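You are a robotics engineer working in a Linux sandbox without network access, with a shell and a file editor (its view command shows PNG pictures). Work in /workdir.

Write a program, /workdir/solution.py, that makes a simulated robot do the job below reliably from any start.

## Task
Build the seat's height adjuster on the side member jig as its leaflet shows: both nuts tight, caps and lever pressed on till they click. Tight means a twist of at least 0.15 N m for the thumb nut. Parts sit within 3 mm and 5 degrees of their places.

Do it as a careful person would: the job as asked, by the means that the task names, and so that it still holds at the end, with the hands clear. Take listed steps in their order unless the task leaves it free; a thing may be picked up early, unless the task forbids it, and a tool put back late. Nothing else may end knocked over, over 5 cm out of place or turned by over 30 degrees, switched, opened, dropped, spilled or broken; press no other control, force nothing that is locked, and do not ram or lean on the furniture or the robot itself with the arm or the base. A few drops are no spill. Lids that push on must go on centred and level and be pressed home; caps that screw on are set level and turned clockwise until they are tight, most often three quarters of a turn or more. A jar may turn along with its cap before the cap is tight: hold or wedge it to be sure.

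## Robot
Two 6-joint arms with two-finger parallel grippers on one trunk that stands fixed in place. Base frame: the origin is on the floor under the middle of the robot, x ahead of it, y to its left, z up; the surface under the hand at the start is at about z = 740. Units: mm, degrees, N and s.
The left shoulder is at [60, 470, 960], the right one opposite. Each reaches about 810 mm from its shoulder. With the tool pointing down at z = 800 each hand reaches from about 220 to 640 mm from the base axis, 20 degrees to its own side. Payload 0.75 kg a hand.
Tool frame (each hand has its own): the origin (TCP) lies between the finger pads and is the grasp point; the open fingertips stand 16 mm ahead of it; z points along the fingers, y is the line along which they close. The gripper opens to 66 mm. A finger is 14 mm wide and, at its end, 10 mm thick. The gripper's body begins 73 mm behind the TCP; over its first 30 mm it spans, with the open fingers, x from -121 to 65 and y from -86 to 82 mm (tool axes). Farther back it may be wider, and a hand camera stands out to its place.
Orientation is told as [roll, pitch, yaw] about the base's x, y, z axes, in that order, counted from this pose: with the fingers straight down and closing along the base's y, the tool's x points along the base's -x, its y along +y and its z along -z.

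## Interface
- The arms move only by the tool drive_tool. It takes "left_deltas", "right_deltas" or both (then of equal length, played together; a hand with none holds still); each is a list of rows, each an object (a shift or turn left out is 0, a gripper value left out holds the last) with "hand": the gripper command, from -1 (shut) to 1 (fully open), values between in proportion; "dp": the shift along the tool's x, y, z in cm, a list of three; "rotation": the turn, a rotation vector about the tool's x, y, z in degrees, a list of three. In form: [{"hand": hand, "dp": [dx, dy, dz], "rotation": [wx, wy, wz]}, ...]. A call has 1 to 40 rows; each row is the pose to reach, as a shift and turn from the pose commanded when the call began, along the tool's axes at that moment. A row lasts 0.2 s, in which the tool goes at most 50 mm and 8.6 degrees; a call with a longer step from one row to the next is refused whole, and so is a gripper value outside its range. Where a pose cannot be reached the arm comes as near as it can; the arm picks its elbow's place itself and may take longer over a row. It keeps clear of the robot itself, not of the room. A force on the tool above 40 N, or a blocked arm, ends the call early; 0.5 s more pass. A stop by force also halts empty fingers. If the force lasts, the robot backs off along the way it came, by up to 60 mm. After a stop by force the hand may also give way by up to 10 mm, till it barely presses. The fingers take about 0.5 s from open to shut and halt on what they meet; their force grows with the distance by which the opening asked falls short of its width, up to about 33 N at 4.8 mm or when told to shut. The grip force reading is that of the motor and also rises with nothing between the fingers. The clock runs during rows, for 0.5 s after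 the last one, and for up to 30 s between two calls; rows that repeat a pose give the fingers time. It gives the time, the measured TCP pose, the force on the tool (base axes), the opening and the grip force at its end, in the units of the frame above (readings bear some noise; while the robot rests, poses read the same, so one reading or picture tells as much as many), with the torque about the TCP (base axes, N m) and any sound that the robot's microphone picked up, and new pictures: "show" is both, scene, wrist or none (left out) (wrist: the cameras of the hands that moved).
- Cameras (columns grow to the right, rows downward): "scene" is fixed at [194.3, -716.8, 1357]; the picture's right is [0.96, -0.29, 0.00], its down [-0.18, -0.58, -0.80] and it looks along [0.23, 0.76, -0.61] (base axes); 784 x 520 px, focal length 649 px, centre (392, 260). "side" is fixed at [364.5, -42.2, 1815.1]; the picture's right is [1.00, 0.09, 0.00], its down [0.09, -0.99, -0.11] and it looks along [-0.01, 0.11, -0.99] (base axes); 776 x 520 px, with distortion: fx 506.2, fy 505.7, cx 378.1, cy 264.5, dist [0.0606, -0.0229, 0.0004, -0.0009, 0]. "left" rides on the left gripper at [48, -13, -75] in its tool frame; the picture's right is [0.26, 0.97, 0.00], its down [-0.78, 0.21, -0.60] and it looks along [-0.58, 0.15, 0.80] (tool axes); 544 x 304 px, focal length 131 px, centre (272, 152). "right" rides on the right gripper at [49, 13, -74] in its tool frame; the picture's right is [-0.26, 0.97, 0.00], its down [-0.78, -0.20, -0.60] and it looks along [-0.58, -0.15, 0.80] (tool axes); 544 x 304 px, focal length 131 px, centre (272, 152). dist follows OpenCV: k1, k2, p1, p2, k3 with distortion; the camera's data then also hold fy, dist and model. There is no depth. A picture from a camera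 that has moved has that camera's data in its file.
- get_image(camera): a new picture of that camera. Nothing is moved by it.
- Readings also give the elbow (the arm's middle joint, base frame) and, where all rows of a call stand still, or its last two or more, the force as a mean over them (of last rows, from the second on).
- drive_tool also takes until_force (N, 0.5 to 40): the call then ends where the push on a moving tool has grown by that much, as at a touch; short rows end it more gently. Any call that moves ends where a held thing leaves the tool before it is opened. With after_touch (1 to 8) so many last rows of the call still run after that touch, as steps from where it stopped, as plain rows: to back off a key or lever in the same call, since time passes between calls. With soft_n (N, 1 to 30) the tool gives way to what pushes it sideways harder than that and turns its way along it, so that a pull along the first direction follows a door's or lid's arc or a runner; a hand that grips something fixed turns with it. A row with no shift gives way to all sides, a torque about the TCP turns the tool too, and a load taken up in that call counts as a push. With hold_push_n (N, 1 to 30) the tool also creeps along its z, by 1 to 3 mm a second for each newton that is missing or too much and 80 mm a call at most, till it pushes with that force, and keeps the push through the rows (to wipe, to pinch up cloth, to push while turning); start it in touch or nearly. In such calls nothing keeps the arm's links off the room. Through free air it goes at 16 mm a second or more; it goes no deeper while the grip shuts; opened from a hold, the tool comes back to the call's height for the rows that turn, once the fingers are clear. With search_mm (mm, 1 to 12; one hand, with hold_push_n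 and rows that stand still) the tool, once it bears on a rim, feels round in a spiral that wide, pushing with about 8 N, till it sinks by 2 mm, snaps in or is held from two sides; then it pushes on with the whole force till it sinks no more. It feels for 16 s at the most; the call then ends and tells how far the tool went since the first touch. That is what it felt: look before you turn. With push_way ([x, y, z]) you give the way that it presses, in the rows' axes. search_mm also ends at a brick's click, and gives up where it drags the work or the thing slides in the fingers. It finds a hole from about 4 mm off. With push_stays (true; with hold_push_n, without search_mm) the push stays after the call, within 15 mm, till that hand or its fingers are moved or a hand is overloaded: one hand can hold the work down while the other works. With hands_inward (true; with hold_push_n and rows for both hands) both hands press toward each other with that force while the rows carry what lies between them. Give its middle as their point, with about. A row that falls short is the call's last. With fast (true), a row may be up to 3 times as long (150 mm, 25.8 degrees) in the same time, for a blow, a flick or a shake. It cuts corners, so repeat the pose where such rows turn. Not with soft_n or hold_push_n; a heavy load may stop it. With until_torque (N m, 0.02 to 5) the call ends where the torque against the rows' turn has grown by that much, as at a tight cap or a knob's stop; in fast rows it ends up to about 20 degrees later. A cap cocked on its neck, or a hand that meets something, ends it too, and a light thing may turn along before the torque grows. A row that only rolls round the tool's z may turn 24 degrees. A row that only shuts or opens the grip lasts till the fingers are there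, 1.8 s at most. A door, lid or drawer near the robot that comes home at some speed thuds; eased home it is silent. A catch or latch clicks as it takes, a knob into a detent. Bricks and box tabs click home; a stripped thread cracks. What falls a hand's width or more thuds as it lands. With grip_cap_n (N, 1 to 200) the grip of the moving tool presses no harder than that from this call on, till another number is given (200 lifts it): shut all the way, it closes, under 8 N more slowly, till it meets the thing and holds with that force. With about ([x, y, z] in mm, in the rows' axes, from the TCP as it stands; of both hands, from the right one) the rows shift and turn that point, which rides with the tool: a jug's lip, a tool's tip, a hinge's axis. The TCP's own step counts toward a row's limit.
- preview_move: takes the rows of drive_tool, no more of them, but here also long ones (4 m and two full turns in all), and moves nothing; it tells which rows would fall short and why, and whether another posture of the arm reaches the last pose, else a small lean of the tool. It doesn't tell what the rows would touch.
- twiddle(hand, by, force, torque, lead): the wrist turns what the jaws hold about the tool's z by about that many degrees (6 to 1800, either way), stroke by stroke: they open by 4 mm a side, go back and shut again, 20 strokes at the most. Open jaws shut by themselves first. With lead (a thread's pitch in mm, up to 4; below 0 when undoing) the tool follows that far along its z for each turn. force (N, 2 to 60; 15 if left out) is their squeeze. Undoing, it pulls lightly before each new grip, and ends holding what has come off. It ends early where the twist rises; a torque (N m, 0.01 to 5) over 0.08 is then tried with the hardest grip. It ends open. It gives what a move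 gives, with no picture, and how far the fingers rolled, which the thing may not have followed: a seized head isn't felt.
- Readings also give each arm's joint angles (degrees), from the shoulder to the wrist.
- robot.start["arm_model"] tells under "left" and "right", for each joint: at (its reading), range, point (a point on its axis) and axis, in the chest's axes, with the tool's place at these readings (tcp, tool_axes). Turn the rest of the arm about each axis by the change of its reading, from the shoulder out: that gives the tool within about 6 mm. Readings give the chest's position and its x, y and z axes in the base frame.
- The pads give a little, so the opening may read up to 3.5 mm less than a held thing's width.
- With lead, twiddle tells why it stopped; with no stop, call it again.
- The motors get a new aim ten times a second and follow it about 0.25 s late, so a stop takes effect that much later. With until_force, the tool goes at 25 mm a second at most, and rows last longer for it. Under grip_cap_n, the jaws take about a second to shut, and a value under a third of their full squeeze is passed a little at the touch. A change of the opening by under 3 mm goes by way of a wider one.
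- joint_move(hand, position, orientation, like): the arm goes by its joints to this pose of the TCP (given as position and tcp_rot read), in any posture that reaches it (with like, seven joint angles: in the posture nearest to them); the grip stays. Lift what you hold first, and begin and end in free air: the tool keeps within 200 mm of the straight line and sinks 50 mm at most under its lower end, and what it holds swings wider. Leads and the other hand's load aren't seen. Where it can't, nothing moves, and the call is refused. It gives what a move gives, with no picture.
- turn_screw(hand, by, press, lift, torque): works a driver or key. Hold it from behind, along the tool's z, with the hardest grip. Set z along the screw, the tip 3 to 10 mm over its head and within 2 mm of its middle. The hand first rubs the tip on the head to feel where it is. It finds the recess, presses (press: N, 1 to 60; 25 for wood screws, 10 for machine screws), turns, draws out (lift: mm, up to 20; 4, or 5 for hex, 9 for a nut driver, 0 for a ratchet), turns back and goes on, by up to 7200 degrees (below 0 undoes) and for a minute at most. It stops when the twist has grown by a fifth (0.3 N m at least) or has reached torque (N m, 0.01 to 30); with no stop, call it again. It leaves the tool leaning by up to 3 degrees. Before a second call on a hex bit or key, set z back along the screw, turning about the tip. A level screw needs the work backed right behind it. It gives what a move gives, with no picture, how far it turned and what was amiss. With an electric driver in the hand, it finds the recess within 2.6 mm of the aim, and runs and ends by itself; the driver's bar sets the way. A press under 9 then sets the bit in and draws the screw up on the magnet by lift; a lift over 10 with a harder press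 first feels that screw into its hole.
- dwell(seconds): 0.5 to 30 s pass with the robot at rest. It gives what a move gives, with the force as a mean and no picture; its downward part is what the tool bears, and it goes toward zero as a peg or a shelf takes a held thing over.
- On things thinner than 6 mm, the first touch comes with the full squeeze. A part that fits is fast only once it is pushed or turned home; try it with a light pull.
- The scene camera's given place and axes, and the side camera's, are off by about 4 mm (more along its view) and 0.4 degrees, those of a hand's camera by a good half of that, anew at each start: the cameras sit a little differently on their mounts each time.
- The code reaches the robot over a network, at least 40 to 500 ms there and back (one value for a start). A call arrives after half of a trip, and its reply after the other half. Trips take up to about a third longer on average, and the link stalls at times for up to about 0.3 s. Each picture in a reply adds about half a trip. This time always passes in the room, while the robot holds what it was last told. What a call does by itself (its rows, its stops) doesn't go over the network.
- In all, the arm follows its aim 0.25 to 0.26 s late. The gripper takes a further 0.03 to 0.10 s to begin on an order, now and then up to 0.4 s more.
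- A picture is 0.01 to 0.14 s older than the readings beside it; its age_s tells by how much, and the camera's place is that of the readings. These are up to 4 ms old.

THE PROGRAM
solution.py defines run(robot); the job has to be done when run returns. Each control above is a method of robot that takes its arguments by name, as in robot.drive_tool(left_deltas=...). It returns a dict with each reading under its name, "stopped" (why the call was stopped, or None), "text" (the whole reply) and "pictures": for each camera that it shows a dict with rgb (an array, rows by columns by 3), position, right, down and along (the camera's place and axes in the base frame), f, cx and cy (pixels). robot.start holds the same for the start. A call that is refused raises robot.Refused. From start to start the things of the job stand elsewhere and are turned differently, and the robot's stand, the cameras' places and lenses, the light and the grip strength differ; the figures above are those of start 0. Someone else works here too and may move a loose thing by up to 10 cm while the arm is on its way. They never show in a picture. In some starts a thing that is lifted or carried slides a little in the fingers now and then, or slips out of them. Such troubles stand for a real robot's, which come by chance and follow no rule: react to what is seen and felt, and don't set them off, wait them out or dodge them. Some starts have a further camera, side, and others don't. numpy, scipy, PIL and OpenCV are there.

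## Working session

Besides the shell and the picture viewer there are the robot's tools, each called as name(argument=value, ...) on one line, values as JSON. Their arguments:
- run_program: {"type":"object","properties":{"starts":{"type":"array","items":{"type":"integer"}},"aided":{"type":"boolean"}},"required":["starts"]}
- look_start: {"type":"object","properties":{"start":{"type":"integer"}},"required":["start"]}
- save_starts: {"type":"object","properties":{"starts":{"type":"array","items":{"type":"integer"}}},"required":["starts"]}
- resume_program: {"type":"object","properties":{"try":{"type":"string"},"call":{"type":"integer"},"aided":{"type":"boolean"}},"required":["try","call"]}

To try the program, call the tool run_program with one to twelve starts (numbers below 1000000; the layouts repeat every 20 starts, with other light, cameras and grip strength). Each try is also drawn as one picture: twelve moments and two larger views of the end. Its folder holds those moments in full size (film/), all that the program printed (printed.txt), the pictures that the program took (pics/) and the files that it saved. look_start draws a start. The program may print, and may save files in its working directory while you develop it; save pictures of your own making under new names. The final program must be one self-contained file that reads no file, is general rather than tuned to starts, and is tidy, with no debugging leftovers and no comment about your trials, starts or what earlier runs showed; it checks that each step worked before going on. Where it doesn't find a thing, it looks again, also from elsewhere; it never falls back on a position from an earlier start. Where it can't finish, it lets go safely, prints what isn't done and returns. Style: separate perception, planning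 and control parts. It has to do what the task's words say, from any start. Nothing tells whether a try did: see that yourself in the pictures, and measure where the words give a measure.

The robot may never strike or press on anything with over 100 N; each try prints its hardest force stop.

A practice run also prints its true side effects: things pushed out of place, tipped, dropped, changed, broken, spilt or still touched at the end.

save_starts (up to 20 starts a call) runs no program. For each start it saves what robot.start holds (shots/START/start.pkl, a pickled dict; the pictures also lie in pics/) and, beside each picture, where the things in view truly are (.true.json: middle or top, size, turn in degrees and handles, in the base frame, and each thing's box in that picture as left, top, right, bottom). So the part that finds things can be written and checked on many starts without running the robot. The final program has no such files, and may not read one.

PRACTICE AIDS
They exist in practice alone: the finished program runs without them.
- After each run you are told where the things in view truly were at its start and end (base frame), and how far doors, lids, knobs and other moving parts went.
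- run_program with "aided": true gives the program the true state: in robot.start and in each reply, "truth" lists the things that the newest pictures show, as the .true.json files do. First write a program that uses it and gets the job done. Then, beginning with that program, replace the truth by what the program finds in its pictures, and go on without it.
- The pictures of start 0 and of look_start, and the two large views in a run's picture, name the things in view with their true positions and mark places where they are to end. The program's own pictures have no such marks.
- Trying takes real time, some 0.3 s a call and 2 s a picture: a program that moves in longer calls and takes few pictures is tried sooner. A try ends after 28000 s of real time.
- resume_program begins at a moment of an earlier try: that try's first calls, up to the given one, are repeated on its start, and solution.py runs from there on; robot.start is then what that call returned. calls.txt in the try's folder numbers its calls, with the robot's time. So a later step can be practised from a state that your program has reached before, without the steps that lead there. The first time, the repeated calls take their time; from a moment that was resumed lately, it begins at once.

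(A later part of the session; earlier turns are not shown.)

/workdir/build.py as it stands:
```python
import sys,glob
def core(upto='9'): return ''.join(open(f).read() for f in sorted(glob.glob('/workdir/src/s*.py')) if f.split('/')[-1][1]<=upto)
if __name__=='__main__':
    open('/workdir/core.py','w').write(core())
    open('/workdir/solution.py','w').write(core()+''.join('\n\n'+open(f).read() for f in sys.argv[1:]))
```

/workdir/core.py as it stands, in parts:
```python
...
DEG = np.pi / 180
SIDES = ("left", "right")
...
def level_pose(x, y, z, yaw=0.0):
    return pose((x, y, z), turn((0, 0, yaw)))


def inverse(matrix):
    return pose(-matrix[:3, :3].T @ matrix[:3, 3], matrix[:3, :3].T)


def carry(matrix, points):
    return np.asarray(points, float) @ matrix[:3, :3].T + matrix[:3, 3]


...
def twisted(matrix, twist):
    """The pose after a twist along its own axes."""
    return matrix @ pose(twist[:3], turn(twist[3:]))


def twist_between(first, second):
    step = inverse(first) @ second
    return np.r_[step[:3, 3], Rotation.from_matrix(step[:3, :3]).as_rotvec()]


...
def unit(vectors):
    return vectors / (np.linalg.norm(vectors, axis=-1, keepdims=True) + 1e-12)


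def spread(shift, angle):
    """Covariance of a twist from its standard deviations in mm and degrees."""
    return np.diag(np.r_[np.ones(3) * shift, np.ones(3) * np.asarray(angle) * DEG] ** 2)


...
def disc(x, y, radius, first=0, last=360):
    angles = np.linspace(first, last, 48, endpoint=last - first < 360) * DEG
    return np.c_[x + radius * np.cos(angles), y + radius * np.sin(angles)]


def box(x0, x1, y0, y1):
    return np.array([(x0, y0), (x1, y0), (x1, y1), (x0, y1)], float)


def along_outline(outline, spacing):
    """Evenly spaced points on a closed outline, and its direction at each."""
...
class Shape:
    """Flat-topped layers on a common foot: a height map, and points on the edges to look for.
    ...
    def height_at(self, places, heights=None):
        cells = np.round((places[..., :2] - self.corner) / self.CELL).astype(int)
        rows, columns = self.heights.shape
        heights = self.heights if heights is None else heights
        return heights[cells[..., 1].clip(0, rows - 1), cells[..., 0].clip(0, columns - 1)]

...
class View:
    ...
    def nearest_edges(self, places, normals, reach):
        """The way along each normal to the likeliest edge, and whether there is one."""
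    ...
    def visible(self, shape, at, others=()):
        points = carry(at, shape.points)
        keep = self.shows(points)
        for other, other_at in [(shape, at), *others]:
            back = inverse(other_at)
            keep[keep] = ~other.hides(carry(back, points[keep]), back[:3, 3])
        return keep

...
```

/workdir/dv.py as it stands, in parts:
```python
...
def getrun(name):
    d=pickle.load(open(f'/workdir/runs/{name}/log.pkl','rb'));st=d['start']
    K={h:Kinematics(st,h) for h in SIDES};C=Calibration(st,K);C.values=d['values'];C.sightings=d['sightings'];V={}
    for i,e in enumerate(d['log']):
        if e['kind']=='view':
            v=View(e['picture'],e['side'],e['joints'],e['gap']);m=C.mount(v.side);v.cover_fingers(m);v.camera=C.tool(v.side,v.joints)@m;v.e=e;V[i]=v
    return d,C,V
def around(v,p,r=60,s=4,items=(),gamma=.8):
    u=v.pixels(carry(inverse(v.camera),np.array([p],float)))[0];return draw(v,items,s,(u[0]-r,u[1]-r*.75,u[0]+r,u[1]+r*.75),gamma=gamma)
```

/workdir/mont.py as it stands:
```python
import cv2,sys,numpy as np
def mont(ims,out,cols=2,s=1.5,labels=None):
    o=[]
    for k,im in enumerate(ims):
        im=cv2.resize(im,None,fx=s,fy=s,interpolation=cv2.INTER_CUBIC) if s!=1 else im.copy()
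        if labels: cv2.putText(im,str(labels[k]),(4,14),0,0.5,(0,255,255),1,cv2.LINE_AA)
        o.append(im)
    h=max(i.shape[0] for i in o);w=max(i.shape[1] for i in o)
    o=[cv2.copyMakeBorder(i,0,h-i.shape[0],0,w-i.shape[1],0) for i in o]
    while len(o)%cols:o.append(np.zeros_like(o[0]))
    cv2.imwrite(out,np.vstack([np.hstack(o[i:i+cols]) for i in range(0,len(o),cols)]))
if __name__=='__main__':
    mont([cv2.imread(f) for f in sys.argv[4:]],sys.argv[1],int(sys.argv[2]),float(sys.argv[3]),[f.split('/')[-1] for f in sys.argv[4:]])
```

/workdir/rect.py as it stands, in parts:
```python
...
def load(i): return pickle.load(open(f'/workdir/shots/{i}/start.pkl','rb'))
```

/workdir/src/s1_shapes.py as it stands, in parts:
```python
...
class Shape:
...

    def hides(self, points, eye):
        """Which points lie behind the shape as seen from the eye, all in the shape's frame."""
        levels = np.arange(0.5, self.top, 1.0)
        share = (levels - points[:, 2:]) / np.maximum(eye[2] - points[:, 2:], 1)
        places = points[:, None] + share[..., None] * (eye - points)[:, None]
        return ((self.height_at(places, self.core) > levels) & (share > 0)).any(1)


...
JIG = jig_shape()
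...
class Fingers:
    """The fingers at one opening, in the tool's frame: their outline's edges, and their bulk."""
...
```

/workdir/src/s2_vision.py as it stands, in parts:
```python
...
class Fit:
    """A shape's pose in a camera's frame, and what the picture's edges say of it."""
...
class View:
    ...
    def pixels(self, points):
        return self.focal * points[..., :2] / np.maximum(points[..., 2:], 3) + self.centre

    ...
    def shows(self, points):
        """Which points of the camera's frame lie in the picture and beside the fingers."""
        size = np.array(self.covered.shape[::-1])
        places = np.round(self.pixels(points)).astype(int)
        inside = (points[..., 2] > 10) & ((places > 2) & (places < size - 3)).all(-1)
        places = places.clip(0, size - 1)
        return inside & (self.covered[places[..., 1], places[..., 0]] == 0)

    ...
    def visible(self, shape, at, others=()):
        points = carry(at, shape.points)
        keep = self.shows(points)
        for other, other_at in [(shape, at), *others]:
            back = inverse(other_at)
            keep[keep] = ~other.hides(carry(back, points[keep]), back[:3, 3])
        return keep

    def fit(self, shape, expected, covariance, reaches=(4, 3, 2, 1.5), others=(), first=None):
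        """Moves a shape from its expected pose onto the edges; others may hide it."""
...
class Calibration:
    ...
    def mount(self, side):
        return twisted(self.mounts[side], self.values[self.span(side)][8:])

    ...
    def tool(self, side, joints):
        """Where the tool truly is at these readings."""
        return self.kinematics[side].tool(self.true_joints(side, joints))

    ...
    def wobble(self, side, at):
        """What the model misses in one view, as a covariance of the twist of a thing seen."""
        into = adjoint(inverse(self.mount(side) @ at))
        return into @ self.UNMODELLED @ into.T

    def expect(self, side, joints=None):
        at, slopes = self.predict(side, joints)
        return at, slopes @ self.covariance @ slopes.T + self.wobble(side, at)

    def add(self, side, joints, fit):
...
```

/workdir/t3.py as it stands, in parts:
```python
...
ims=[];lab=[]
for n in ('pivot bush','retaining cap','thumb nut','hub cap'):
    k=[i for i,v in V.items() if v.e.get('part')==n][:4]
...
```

View /workdir/v/a.png

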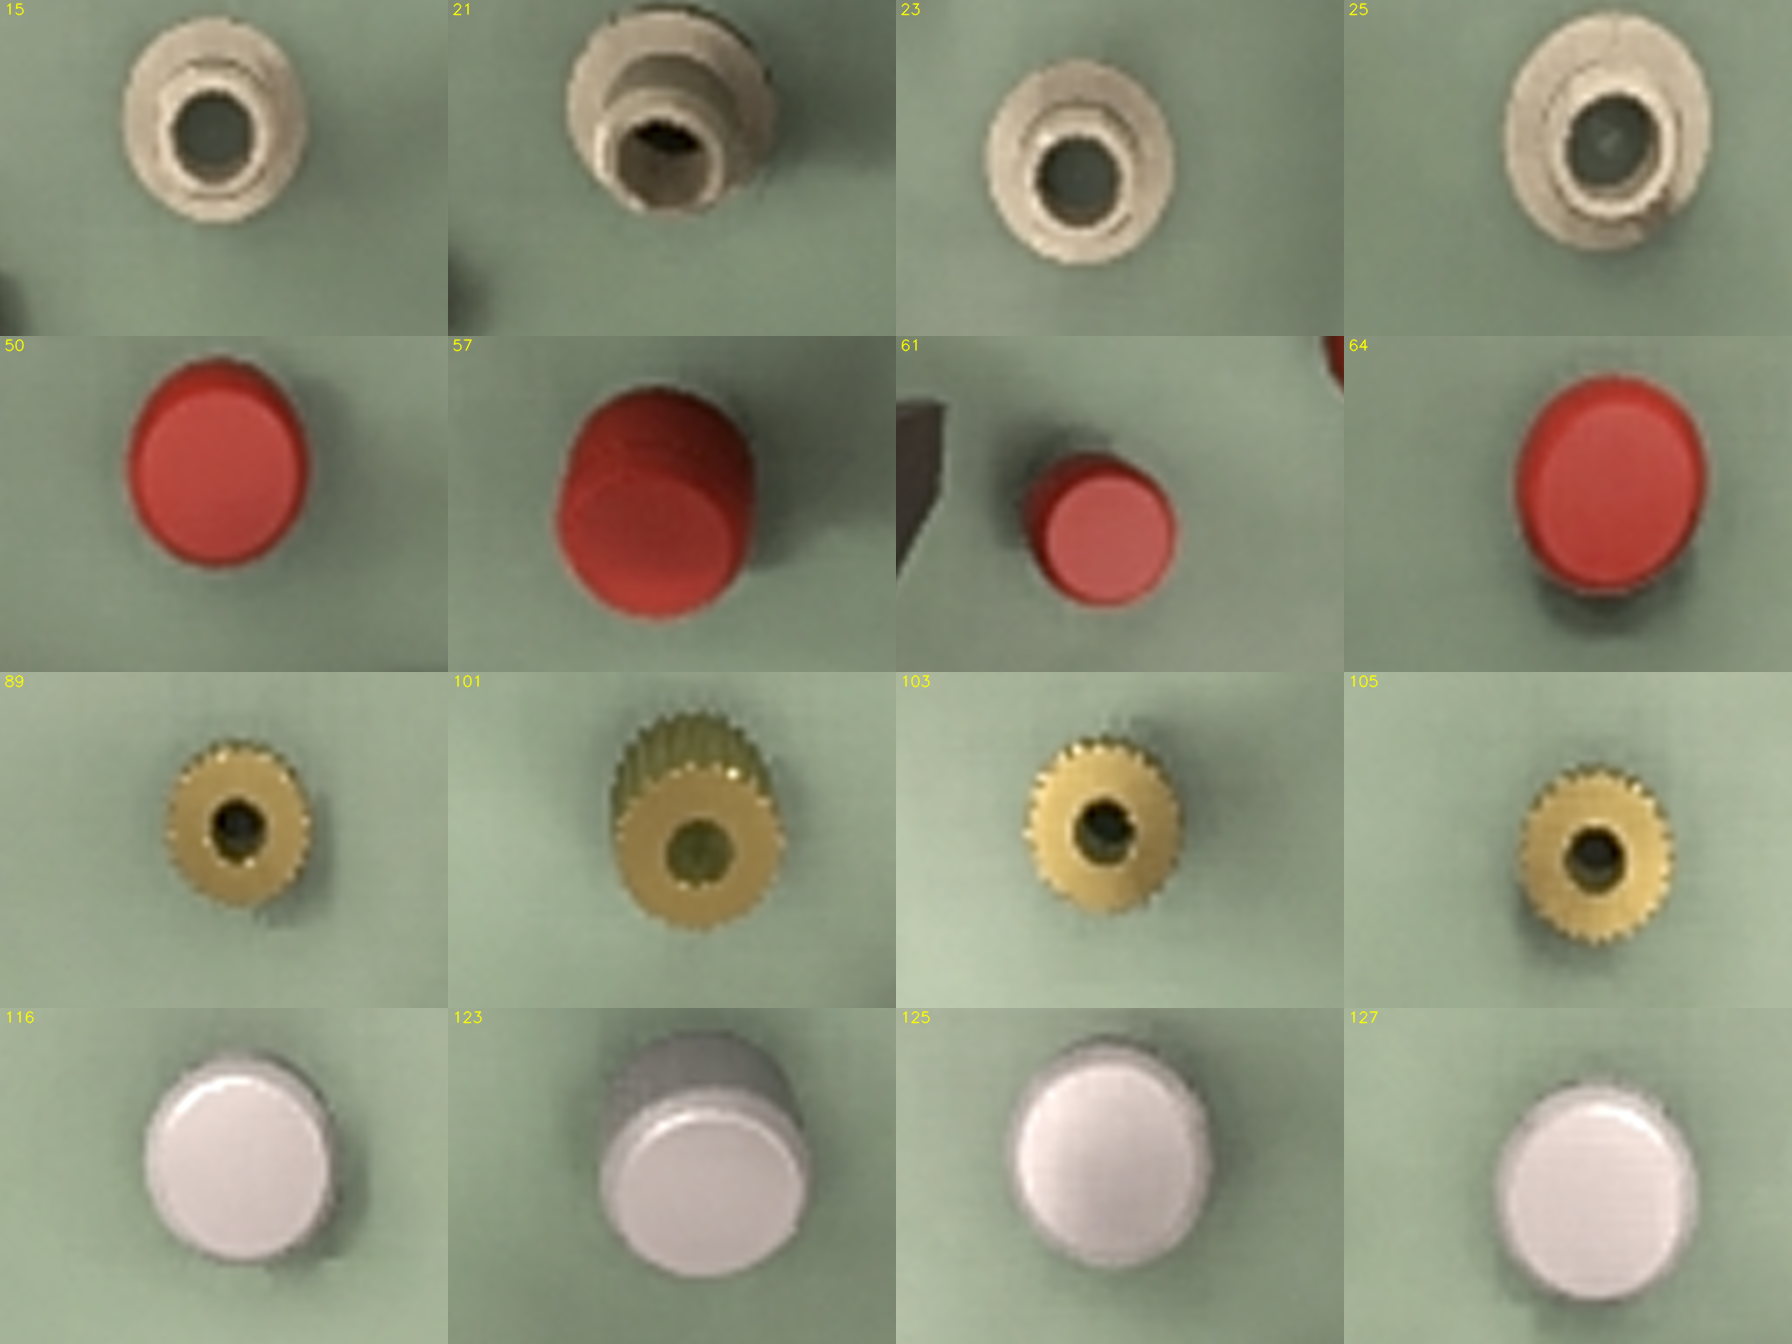

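View /workdir/v/b.png

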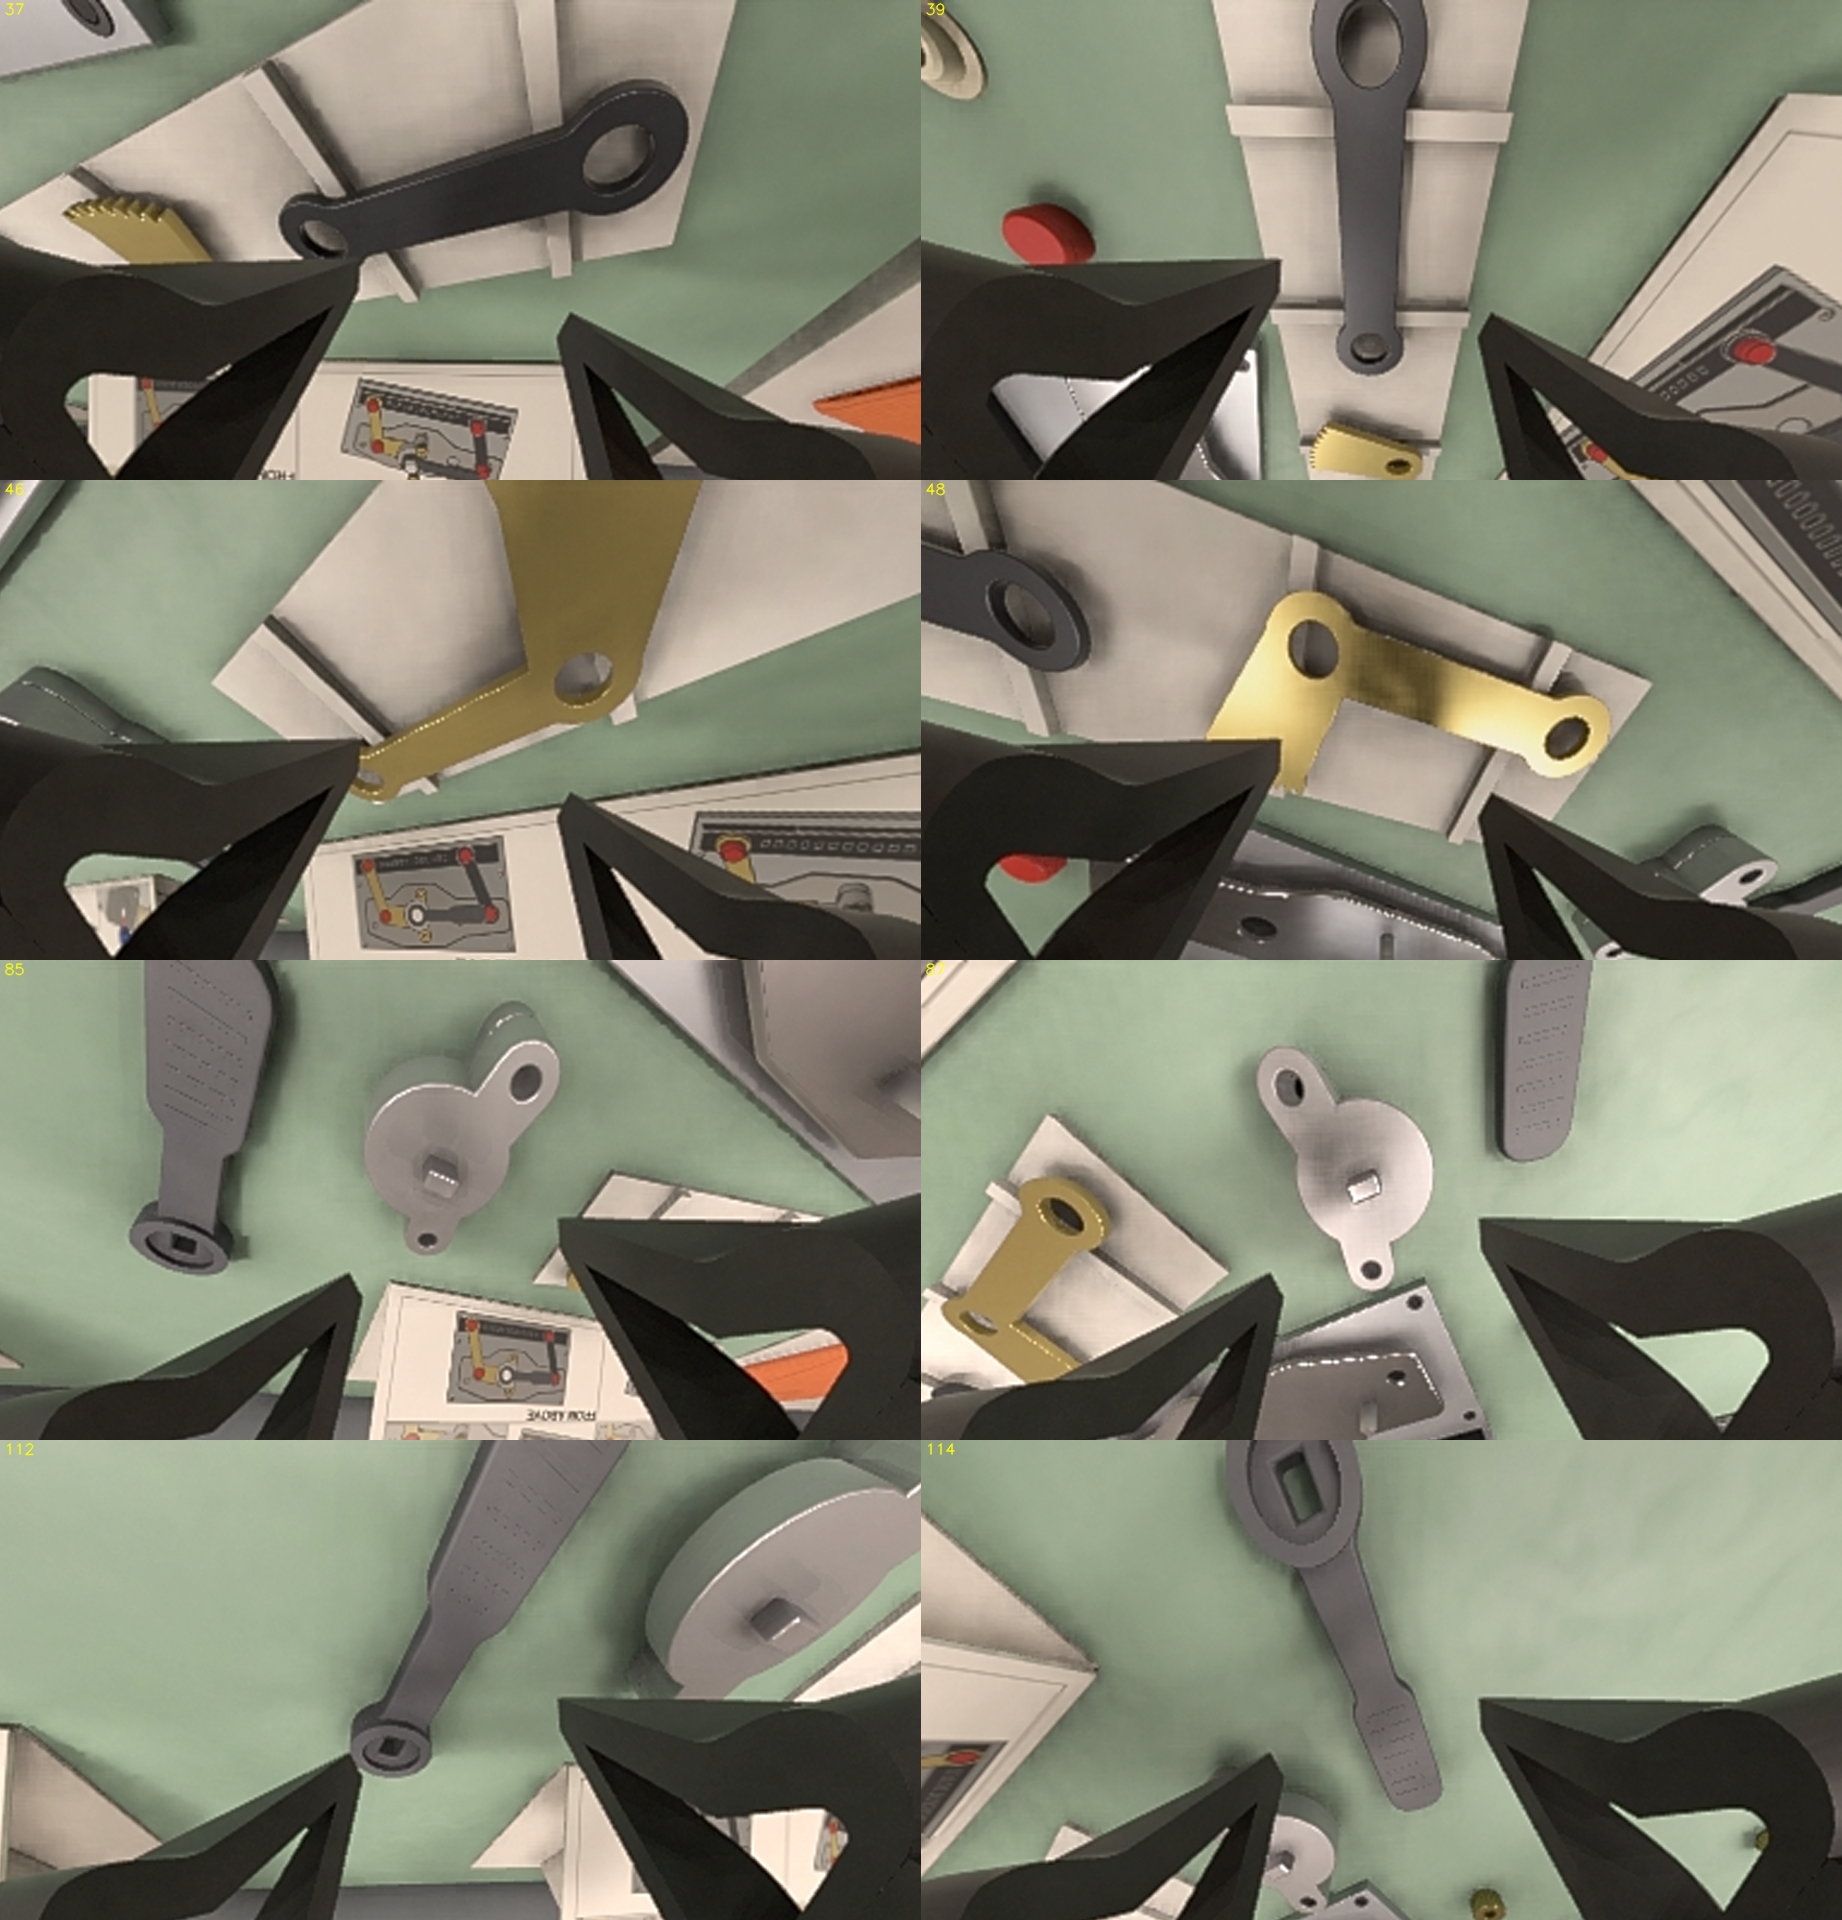

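```bash
cd /workdir && python3 - <<'E'
s=open('src/s2_vision.py').read()
s=s.replace('''        points = carry(at, shape.points)
        keep = self.shows(points)
        for other''','''        if isinstance(shape, Fingers):
            return np.ones(len(shape.points), bool)
        keep = self.shows(points := carry(at, shape.points))
        for other''')
open('src/s2_vision.py','w').write(s)
s=open('src/s1_shapes.py').read()
s=s.replace('''
    def hides(self, points, eye):
        return np.zeros(len(points), bool)
''','')
open('src/s1_shapes.py','w').write(s)
E
cat >> dv.py <<'E'
def refit(C,V,fingers=True):
    C.sightings=[];K=C.kinematics
    for h in SIDES:
        for v in [v for v in V.values() if v.side==h and v.gap>60][:3]:
            at,cov=C.expect(h);f=v.fit(Fingers(v.gap),at,cov,(8,6,4,3,2,1.5))
            if f.agreement>.85:C.sightings.append((h,None,f.pose,np.linalg.solve(np.eye(6)+f.information@C.wobble(h,f.pose),f.information),f.pull*0))
    fits=[]
    for v in V.values():
        at,cov=C.expect(v.side,v.joints);f=v.fit(JIG,at,C.wobble(v.side,at)*25,(3,2,1.5))
        if f.agreement>.7 and f.seen>60: fits.append((v,f))
    for v,f in fits:
        blur=np.eye(6)+f.information@C.wobble(v.side,f.pose);C.sightings.append((v.side,v.joints,f.pose,np.linalg.solve(blur,f.information),np.linalg.solve(blur,f.pull)))
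    for _ in range(4): C.add(v.side,v.joints,Fit(f.pose))
    for v in V.values(): v.camera=C.tool(v.side,v.joints)@C.mount(v.side)
def ortho(v,T,z,x0,x1,y0,y1,res=.2,grid=10):
    x,y=np.meshgrid(np.arange(x0,x1,res),np.arange(y1,y0,-res));u=v.pixels(carry(inverse(v.camera)@T,np.dstack([x,y,0*x+z]))).astype(np.float32)
    im=cv2.remap((255*(v.rgb[:,:,::-1]/255.)**.8).astype(np.uint8),u[...,0],u[...,1],cv2.INTER_CUBIC)
    for a in range(int(np.ceil(x0/grid))*grid,x1,grid):
        for b in range(int(np.ceil(y0/grid))*grid,y1,grid): cv2.circle(im,(int((a-x0)/res),int((y1-b)/res)),2 if a==0 or b==0 else 1,(0,0,255),-1)
    return im
E
cat > t4.py <<'E'
from dv import *
d,C,V=getrun('007_start0');refit(C,V)
print(C.values[-4:],np.degrees(C.values[:8]),C.values[8:11],np.degrees(C.values[14:22]),C.values[22:25])
pickle.dump((d['start']['truth'],V),open('v7.pkl','wb'))
T={}
for t in d['start']['truth']: T.setdefault(t['name'],t)
def F(n): t=T[n];return level_pose(*t['centre'][:2],t['foot_top_z'][0],t['yaw']*DEG)
ims=[ortho(V[i],F('toothed link'),6,-90,90,-50,50) for i in (48,46)]+[ortho(V[i],F('height lever'),16,-90,90,-35,35) for i in (114,85)]+[ortho(V[i],F('ratchet unit')@level_pose(0,0,0,np.pi/2),28,-90,90,-45,45) for i in (85,87)]+[ortho(V[i],F('front link'),6,-90,90,-30,30) for i in (37,39)]
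mont(ims,'v/a.png',2,1)
E
python3 t4.py
```

```text
[366.07  59.55 738.81   0.  ] [ 0.99 -0.54  0.69 -2.6   0.65 -0.71  0.14 -0.13] [-1.57  2.31  1.73] [ 1.19  0.34 -0.17 -3.1   0.33  2.54 -0.13  0.4 ] [1.7  2.82 1.81]
```

View /workdir/v/a.png

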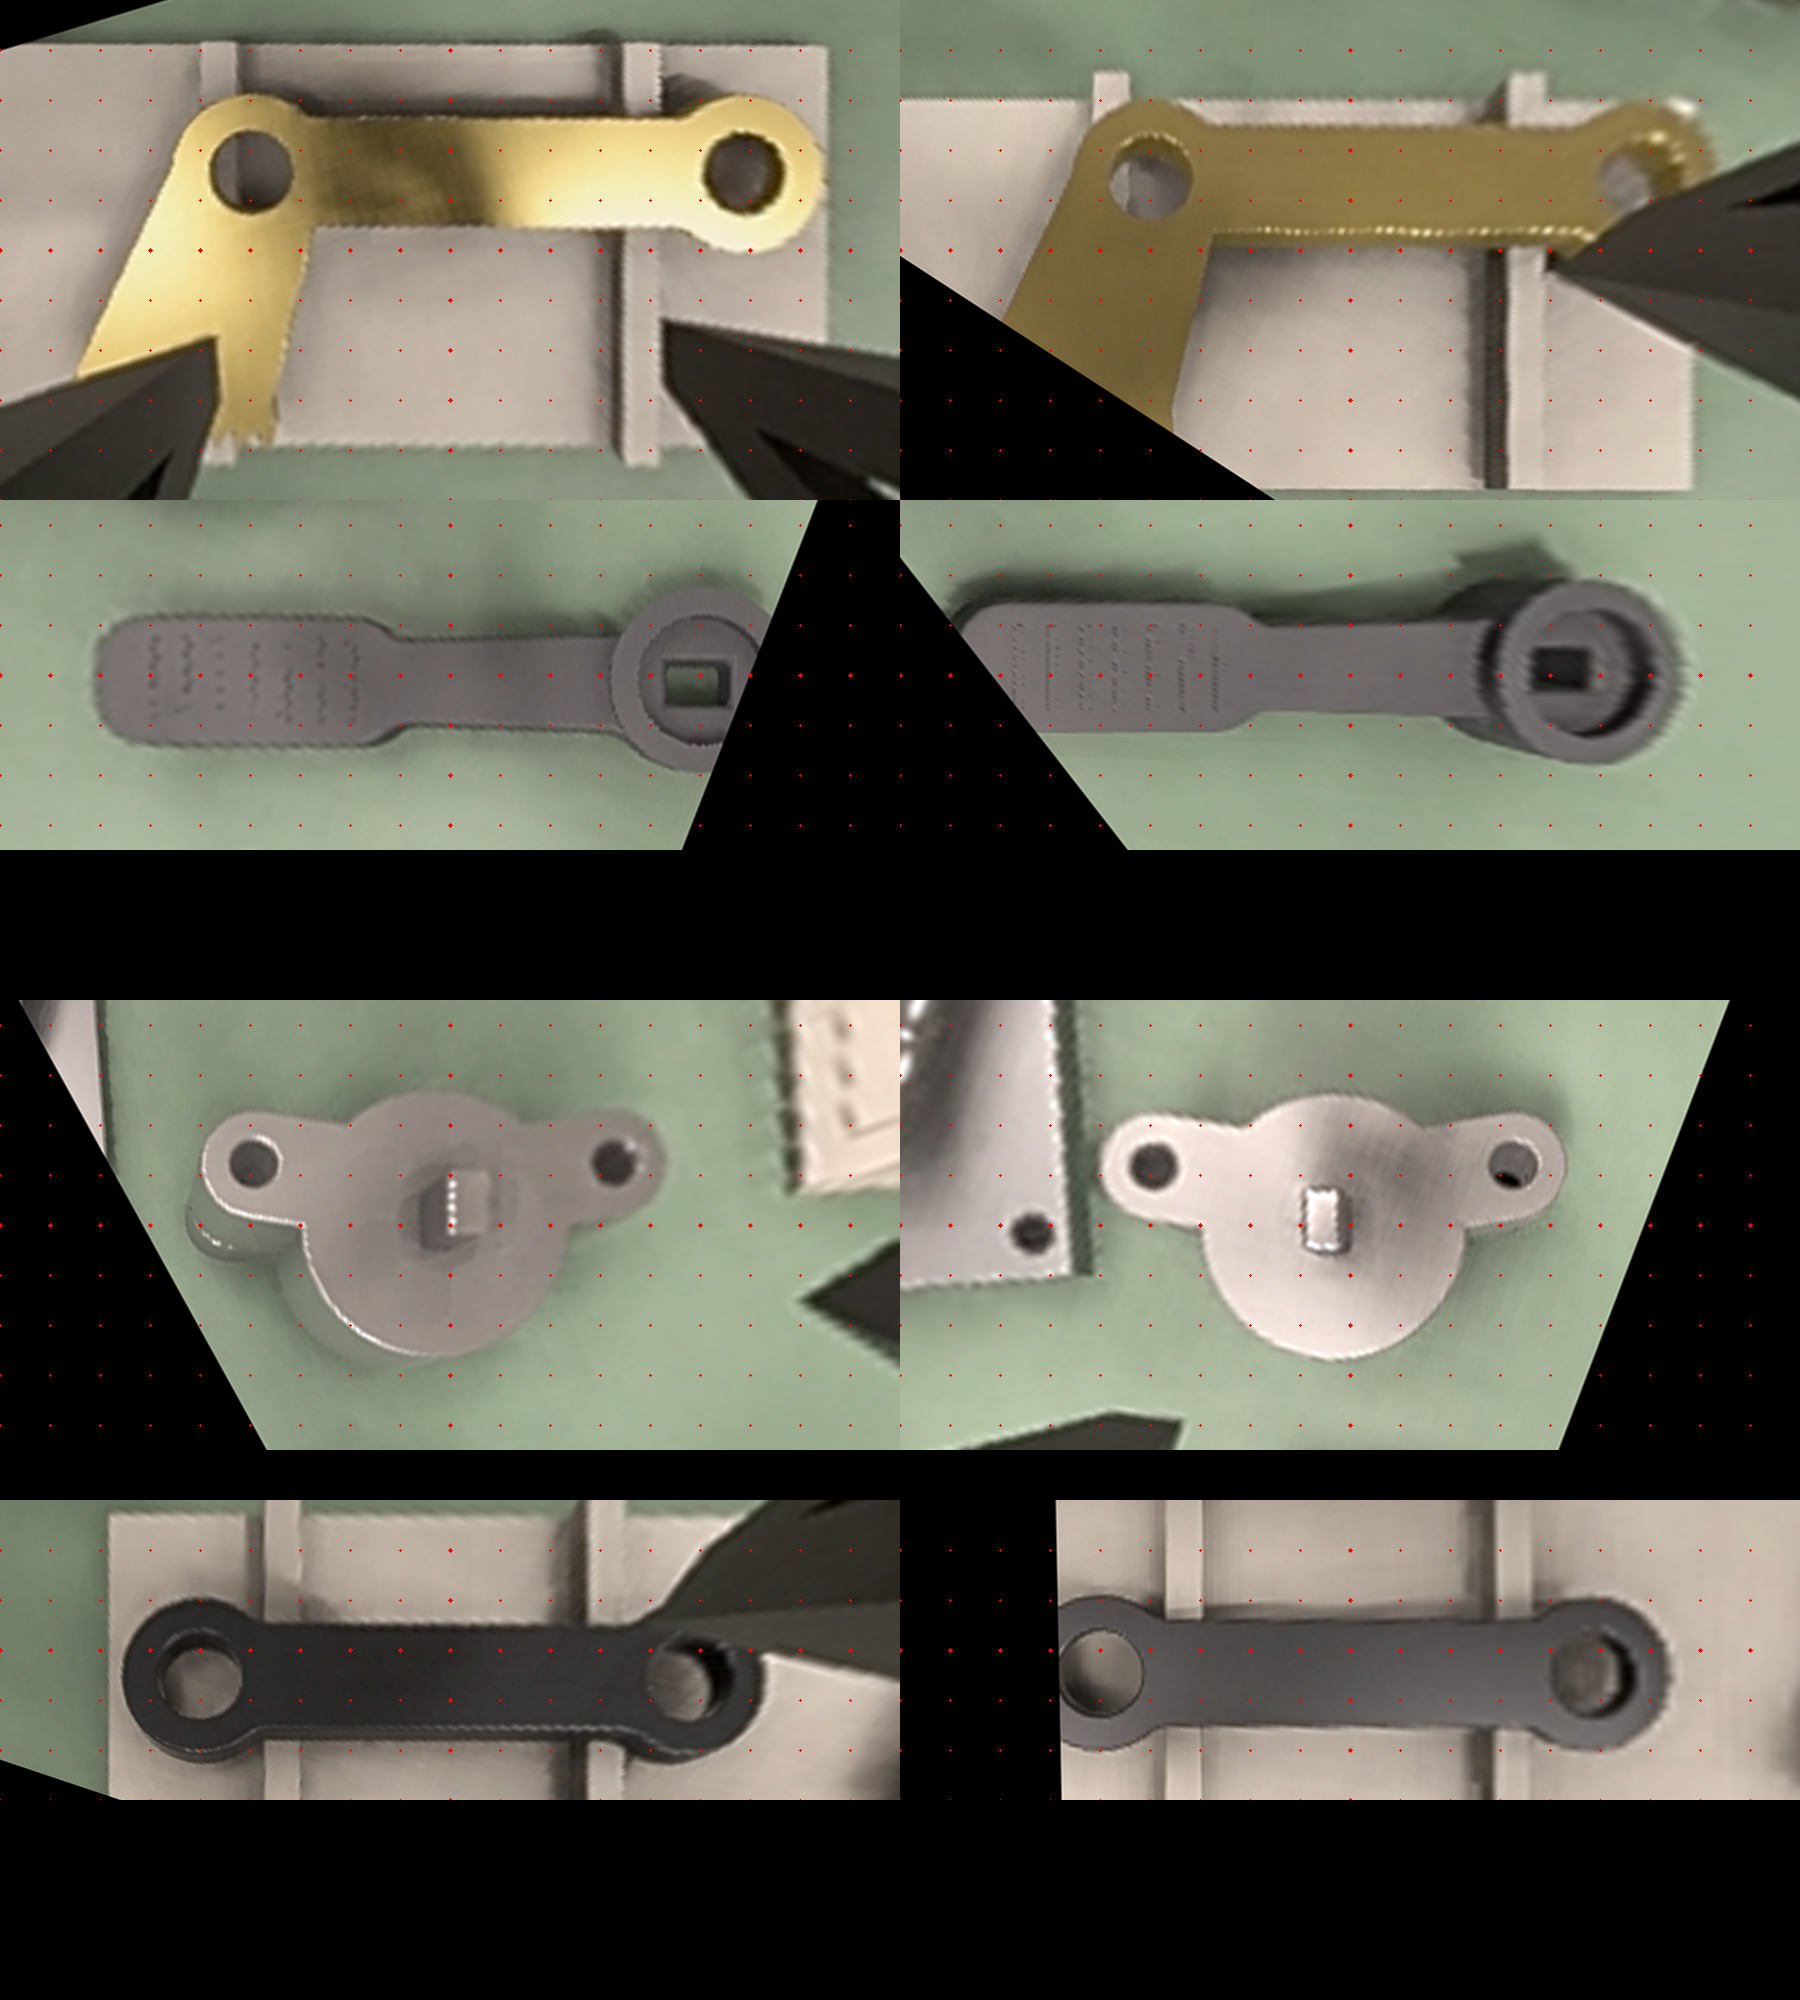

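```bash
cd /workdir && cat > pfit.py <<'E'
from dv import *
def hull(*o): return cv2.convexHull(np.vstack(o).astype(np.float32))[:,0].astype(float)
def groups(layers,sh,spacing):
    G=[];N=[]
    for k,(o,_,e) in enumerate(layers):
        pl,w=along_outline(np.asarray(o,float),spacing);n=w[:,::-1]*(1,-1)
        if cv2.contourArea(np.float32(o),True)<0:n=-n
        lo,hi=np.sort([sh.height_at(pl+s*n) for s in(-.4,.4)],axis=0);wall=hi>lo+.1
        for name in('rim','foot'):
            if name in e: G+=[f'{k}{name}']*wall.sum();N.append(n[wall])
    return np.array(G),np.c_[np.vstack(N),np.zeros(len(G))]
def refine(layers,views,T0,spacing=1.5,round_=False,dz=0):
    sh=Shape(layers,spacing);G,N=groups(layers,sh,spacing);names=list(dict.fromkeys(G));gi=np.array([names.index(g) for g in G])
    x=np.zeros((len(names),2));P0=sh.points.copy();A=[inverse(v.camera)@T0 for v in views];out=[]
    # shared start
    A=[v.fit(sh,a,spread((8,8,.5),(.2,.2,.01 if round_ else 3)),(8,6,4,3,2)).pose for v,a in zip(views,A)];E=[a.copy() for a in A]
    Tm=np.mean([(v.camera@a)[:3,3] for v,a in zip(views,A)],0);print('scatter',*[(v.camera@a)[:3,3]-Tm for v,a in zip(views,A)])
    for i,v in enumerate(views): W=v.camera@A[i];W[:3,3]=np.r_[Tm[:2],T0[2,3]];E[i]=inverse(v.camera)@W
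    pr=np.linalg.inv(spread((.6,.6,.4),(.15,.15,.01 if round_ else 1)));ng=len(names)*2
    for r in(2.5,2,1.5,1.5,1.2,1.2,1.2):
        n=ng+6*len(views);H=np.zeros((n,n));b=np.zeros(n);H[:ng,:ng]=np.diag(np.tile([1/1.,1/2.**2],len(names)));b[:ng]=-H[:ng,:ng]@x.ravel();st={g:[] for g in names}
        for i,v in enumerate(views):
            sh.points=P0;k=v.visible(sh,A[i]);P=(P0+N*x[gi,:1]+np.outer(x[gi,1],[0,0,1]))[k];at=A[i]
            u=v.pixels(carry(at,P));nn=unit(v.pixels(carry(at,P+.1*sh.directions[k]))-u)[:,::-1]*(1,-1);d,f=v.nearest_edges(u,nn,r)
            s=carry(at,P);fl=s[:,:2]/s[:,2:];S=(np.c_[nn,-(fl*nn).sum(1)]*v.focal/s[:,2:])@at[:3,:3]
            J=np.zeros((len(P),n));o=ng+6*i;J[:,o:o+6]=np.c_[S,np.cross(P,S)];J[np.arange(len(P)),2*gi[k]]=(S*N[k]).sum(1);J[np.arange(len(P)),2*gi[k]+1]=S[:,2]
            w=f/(.4*(1+(d/(.35*r))**2))**2;H+=J.T@(J*w[:,None]);b+=J.T@(w*d);H[o:o+6,o:o+6]+=pr;b[o:o+6]-=pr@twist_between(E[i],at)
            for g,dd,ff in zip(G[k],d,f): st[g].append(abs(dd) if ff else 9)
        z=np.linalg.solve(H,b);x+=z[:ng].reshape(-1,2);A=[twisted(a,z[ng+6*i:ng+6*i+6]) for i,a in enumerate(A)]
    sd=np.sqrt(np.diag(np.linalg.inv(H)))
    for j,g in enumerate(names): print('  ',g,'z0 %.1f'%np.median(P0[gi==j,2]),'grow %.2f dz %.2f (+-%.2f)'%(*x[j],sd[2*j+1]),'n',len(st[g]),'ok %.2f'%np.mean(np.array(st[g]+[9])<.5))
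    return sh,A
def sector():
    return hull(disc(-49.8,0,15.6),disc(-49.8,0,49.5,-131,-84))
L={
'pivot bush':[(disc(0,0,12),2,'rim'),(disc(0,0,8),9,'foot rim'),(disc(0,0,7),10,''),(disc(0,0,5.3),0,'rim')],
'retaining cap':[(disc(0,0,12),12.5,'rim foot'),(disc(0,0,10.3),14,'rim')],
'thumb nut':[(disc(0,0,10.6),16,'rim foot'),(disc(0,0,4),0,'rim')],
'hub cap':[(disc(0,0,13),12.3,'rim foot'),(disc(0,0,11.2),14,'rim')],
'front link':[(box(-49.8,49.8,-10.7,10.7),6,'rim foot')]+[(disc(x,0,15.8),6,'rim foot') for x in(-49.8,49.8)]+[(disc(x,0,8.5),0,'rim') for x in(-49.8,49.8)],
'toothed link':[(box(-49.8,49.8,-10.9,10.9),6,'rim foot'),(disc(49.8,0,15.8),6,'rim foot'),(disc(-49.8,0,15.8),6,'rim foot'),(sector(),6,'rim foot'),(np.vstack([[-49.8,0],disc(-49.8,0,52,-131,-84)]),6,'')]+[(disc(x,0,8.5),0,'rim') for x in(-49.8,49.8)],
'ratchet unit':[(disc(0,0,26.3),28,'rim')]+[(hull(disc(0,0,11),disc(x,12,11)),28,'rim') for x in(-36,36)]+[(disc(x,12,4.8),0,'rim') for x in(-36,36)]+[(box(-3.8,3.8,-5.8,5.8),41,'rim')],
'height lever':[(box(0,70,-9,9),10,'rim foot'),(hull(*[disc(x,y,9) for x in(74,119) for y in(-4,4)]),10,'rim foot'),(disc(0,0,19),16,'rim foot'),(disc(0,0,13.4),12,'rim'),(box(-6.5,6.5,-4.5,4.5),0,'rim')]}
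if __name__=='__main__':
    truth,V=pickle.load(open('v7.pkl','rb'));T={}
    for t in truth: T.setdefault(t['name'],t)
    ims=[]
    for n in sys.argv[1:] or L:
        t=T[n];F=level_pose(*t['centre'][:2],t['foot_top_z'][0]-1.2,t['yaw']*DEG)
        F=F@{'toothed link':level_pose(9.5,15.5,0),'front link':level_pose(0,-5,0),'ratchet unit':level_pose(0,0,0,np.pi/2)@level_pose(-3,0,0),'height lever':level_pose(50,0,0,np.pi)}.get(n,np.eye(4))
        if t['size'][0]<40: F[:2,3]+=(-1.5,-1)
        sh=Shape(L[n]);vs=[v for v in V.values() if np.linalg.norm(v.camera[:3,3]-F[:3,3])<215 and v.visible(sh,inverse(v.camera)@F).sum()>.4*len(sh.points)]
        vs=[v for v in vs if (f:=v.fit(sh,inverse(v.camera)@F,spread((8,8,.5),(.2,.2,3)),(8,6,4,3,2))).agreement>.5 and np.linalg.norm((v.camera@f.pose-F)[:3,3])<6][:10]
        print(n,len(vs));sh,A=refine(L[n],vs,F,round_=t['size'][0]<40)
        big=t['size'][0]>40
        if big: ims+=[around(v,(v.camera@a@[40*(n=='height lever'),0,5,1])[:3],100,3,[(sh,a)]) for v,a in list(zip(vs,A))[:3]]
    if ims: mont(ims,'v/a.png',3,1)
E
python3 pfit.py | cut -c1-190
```

```text
pivot bush 6
scatter [ 1.6  -0.36 -0.03] [0.35 0.92 0.1 ] [-0.77  0.03  0.04] [-0.7   0.28 -0.07] [ 0.1  -0.32 -0.05] [-0.58 -0.55  0.02]
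   0rim z0 2.0 grow 0.01 dz 0.35 (+-0.40) n 261 ok 0.81
   1rim z0 9.0 grow 0.07 dz 0.06 (+-0.38) n 195 ok 0.63
   1foot z0 2.0 grow 0.13 dz 0.81 (+-0.42) n 119 ok 0.72
   3rim z0 10.0 grow -0.04 dz 0.35 (+-0.38) n 132 ok 0.79
retaining cap 7
scatter [-1.9   1.38 -0.34] [-0.68 -0.3   0.17] [ 6.11 -1.99  0.06] [-0.6   1.18  0.21] [-0.7   0.32 -0.29] [-1.34 -0.6   0.26] [-0.88  0.01 -0.07]
   0rim z0 12.5 grow -0.50 dz 1.60 (+-0.42) n 350 ok 0.74
   0foot z0 0.0 grow -0.38 dz 2.60 (+-0.46) n 170 ok 0.98
   1rim z0 14.0 grow -0.63 dz 2.21 (+-0.42) n 301 ok 0.79
thumb nut 9
scatter [ 0.08 -0.39 -0.07] [-0.06  0.25  0.11] [ 0.07 -0.45  0.01] [ 0.16 -0.12 -0.14] [ 0.15  0.09 -0.07] [ 0.41 -0.96 -0.08] [-0.38 -0.32  0.08] [-0.27  1.72 -0.02] [-0.16  0.16  0.18]
   0rim z0 16.0 grow -0.08 dz -0.05 (+-0.34) n 396 ok 0.88
   0foot z0 0.0 grow 0.09 dz 3.69 (+-0.39) n 202 ok 0.82
   1rim z0 16.0 grow 0.14 dz 0.06 (+-0.35) n 144 ok 0.97
hub cap 8
scatter [-0.52 -0.61 -0.08] [-0.49 -0.36 -0.26] [ 0.7  -1.63  0.43] [ 0.13 -0.09 -0.03] [ 0.41  1.88 -0.31] [ 0.55 -0.2   0.42] [-0.48  0.54 -0.04] [-0.3   0.48 -0.13]
   0rim z0 12.3 grow -0.45 dz -0.14 (+-0.42) n 407 ok 0.74
   0foot z0 0.0 grow -0.33 dz 1.33 (+-0.47) n 196 ok 0.75
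   1rim z0 14.0 grow -0.27 dz 0.11 (+-0.41) n 347 ok 0.82
front link 7
scatter [-0.26 -0.06 -0.23] [-0.56 -0.11  0.41] [ 0.58  0.27 -0.41] [0.12 0.04 0.34] [ 0.27  0.03 -0.08] [-0.53  0.24 -0.04] [ 0.39 -0.42  0.01]
   0rim z0 6.0 grow 0.20 dz -0.33 (+-0.18) n 681 ok 0.90
   0foot z0 0.0 grow 0.56 dz 1.65 (+-0.20) n 283 ok 0.87
   1rim z0 6.0 grow 0.05 dz -0.28 (+-0.20) n 246 ok 0.89
   1foot z0 0.0 grow 0.12 dz 1.20 (+-0.23) n 117 ok 0.80
   2rim z0 6.0 grow 0.04 dz -0.28 (+-0.18) n 230 ok 0.87
   2foot z0 0.0 grow 0.11 dz 0.94 (+-0.22) n 118 ok 0.87
   3rim z0 6.0 grow 0.21 dz -0.21 (+-0.20) n 195 ok 0.83
   4rim z0 6.0 grow 0.22 dz -0.06 (+-0.18) n 171 ok 0.86
toothed link 2
scatter [ 0.07 -0.05 -0.15] [-0.07  0.05  0.15]
   0rim z0 6.0 grow 0.13 dz -0.24 (+-0.33) n 200 ok 0.98
   0foot z0 0.0 grow -0.17 dz -0.03 (+-0.40) n 100 ok 0.85
   1rim z0 6.0 grow -0.02 dz -0.41 (+-0.31) n 71 ok 0.92
   1foot z0 0.0 grow -0.16 dz 4.20 (+-0.60) n 17 ok 0.94
   2rim z0 6.0 grow -0.34 dz 0.45 (+-0.39) n 48 ok 0.90
   2foot z0 0.0 grow -0.34 dz 1.15 (+-1.29) n 17 ok 0.78
   3rim z0 6.0 grow -0.34 dz 0.72 (+-0.39) n 142 ok 0.69
   3foot z0 0.0 grow -0.32 dz -0.57 (+-1.30) n 35 ok 0.81
   5rim z0 6.0 grow -0.03 dz -0.09 (+-0.38) n 70 ok 0.80
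   6rim z0 6.0 grow -0.18 dz -0.42 (+-0.30) n 54 ok 0.98
ratchet unit 4
scatter [-0.06  0.17  0.41] [-0.1  -0.04 -0.29] [0.   0.04 0.51] [ 0.15 -0.17 -0.63]
   0rim z0 28.0 grow 0.19 dz 0.81 (+-0.26) n 284 ok 0.95
   1rim z0 28.0 grow -0.60 dz 1.18 (+-0.26) n 144 ok 0.72
   2rim z0 28.0 grow 0.21 dz 0.09 (+-0.35) n 89 ok 0.63
   3rim z0 28.0 grow -0.04 dz 1.05 (+-0.25) n 74 ok 0.91
   4rim z0 28.0 grow 0.00 dz 1.47 (+-0.34) n 40 ok 0.73
   5rim z0 41.0 grow -0.41 dz 0.48 (+-0.26) n 92 ok 0.65
height lever 2
scatter [-0.91  0.36  0.33] [ 0.91 -0.36 -0.33]
   0rim z0 10.0 grow 0.57 dz -0.00 (+-0.37) n 136 ok 0.69
   0foot z0 0.0 grow 0.24 dz -1.14 (+-0.56) n 68 ok 0.86
   1rim z0 10.0 grow 0.71 dz -1.00 (+-0.43) n 155 ok 0.81
   1foot z0 0.0 grow 0.56 dz -2.62 (+-0.70) n 63 ok 0.91
   2rim z0 16.0 grow -0.18 dz -0.18 (+-0.37) n 112 ok 0.95
   2foot z0 0.0 grow -0.24 dz 2.01 (+-0.42) n 67 ok 0.75
   3rim z0 16.0 grow -0.17 dz -0.21 (+-0.38) n 89 ok 0.91
   4rim z0 12.0 grow 0.38 dz -0.90 (+-0.39) n 58 ok 0.90
```

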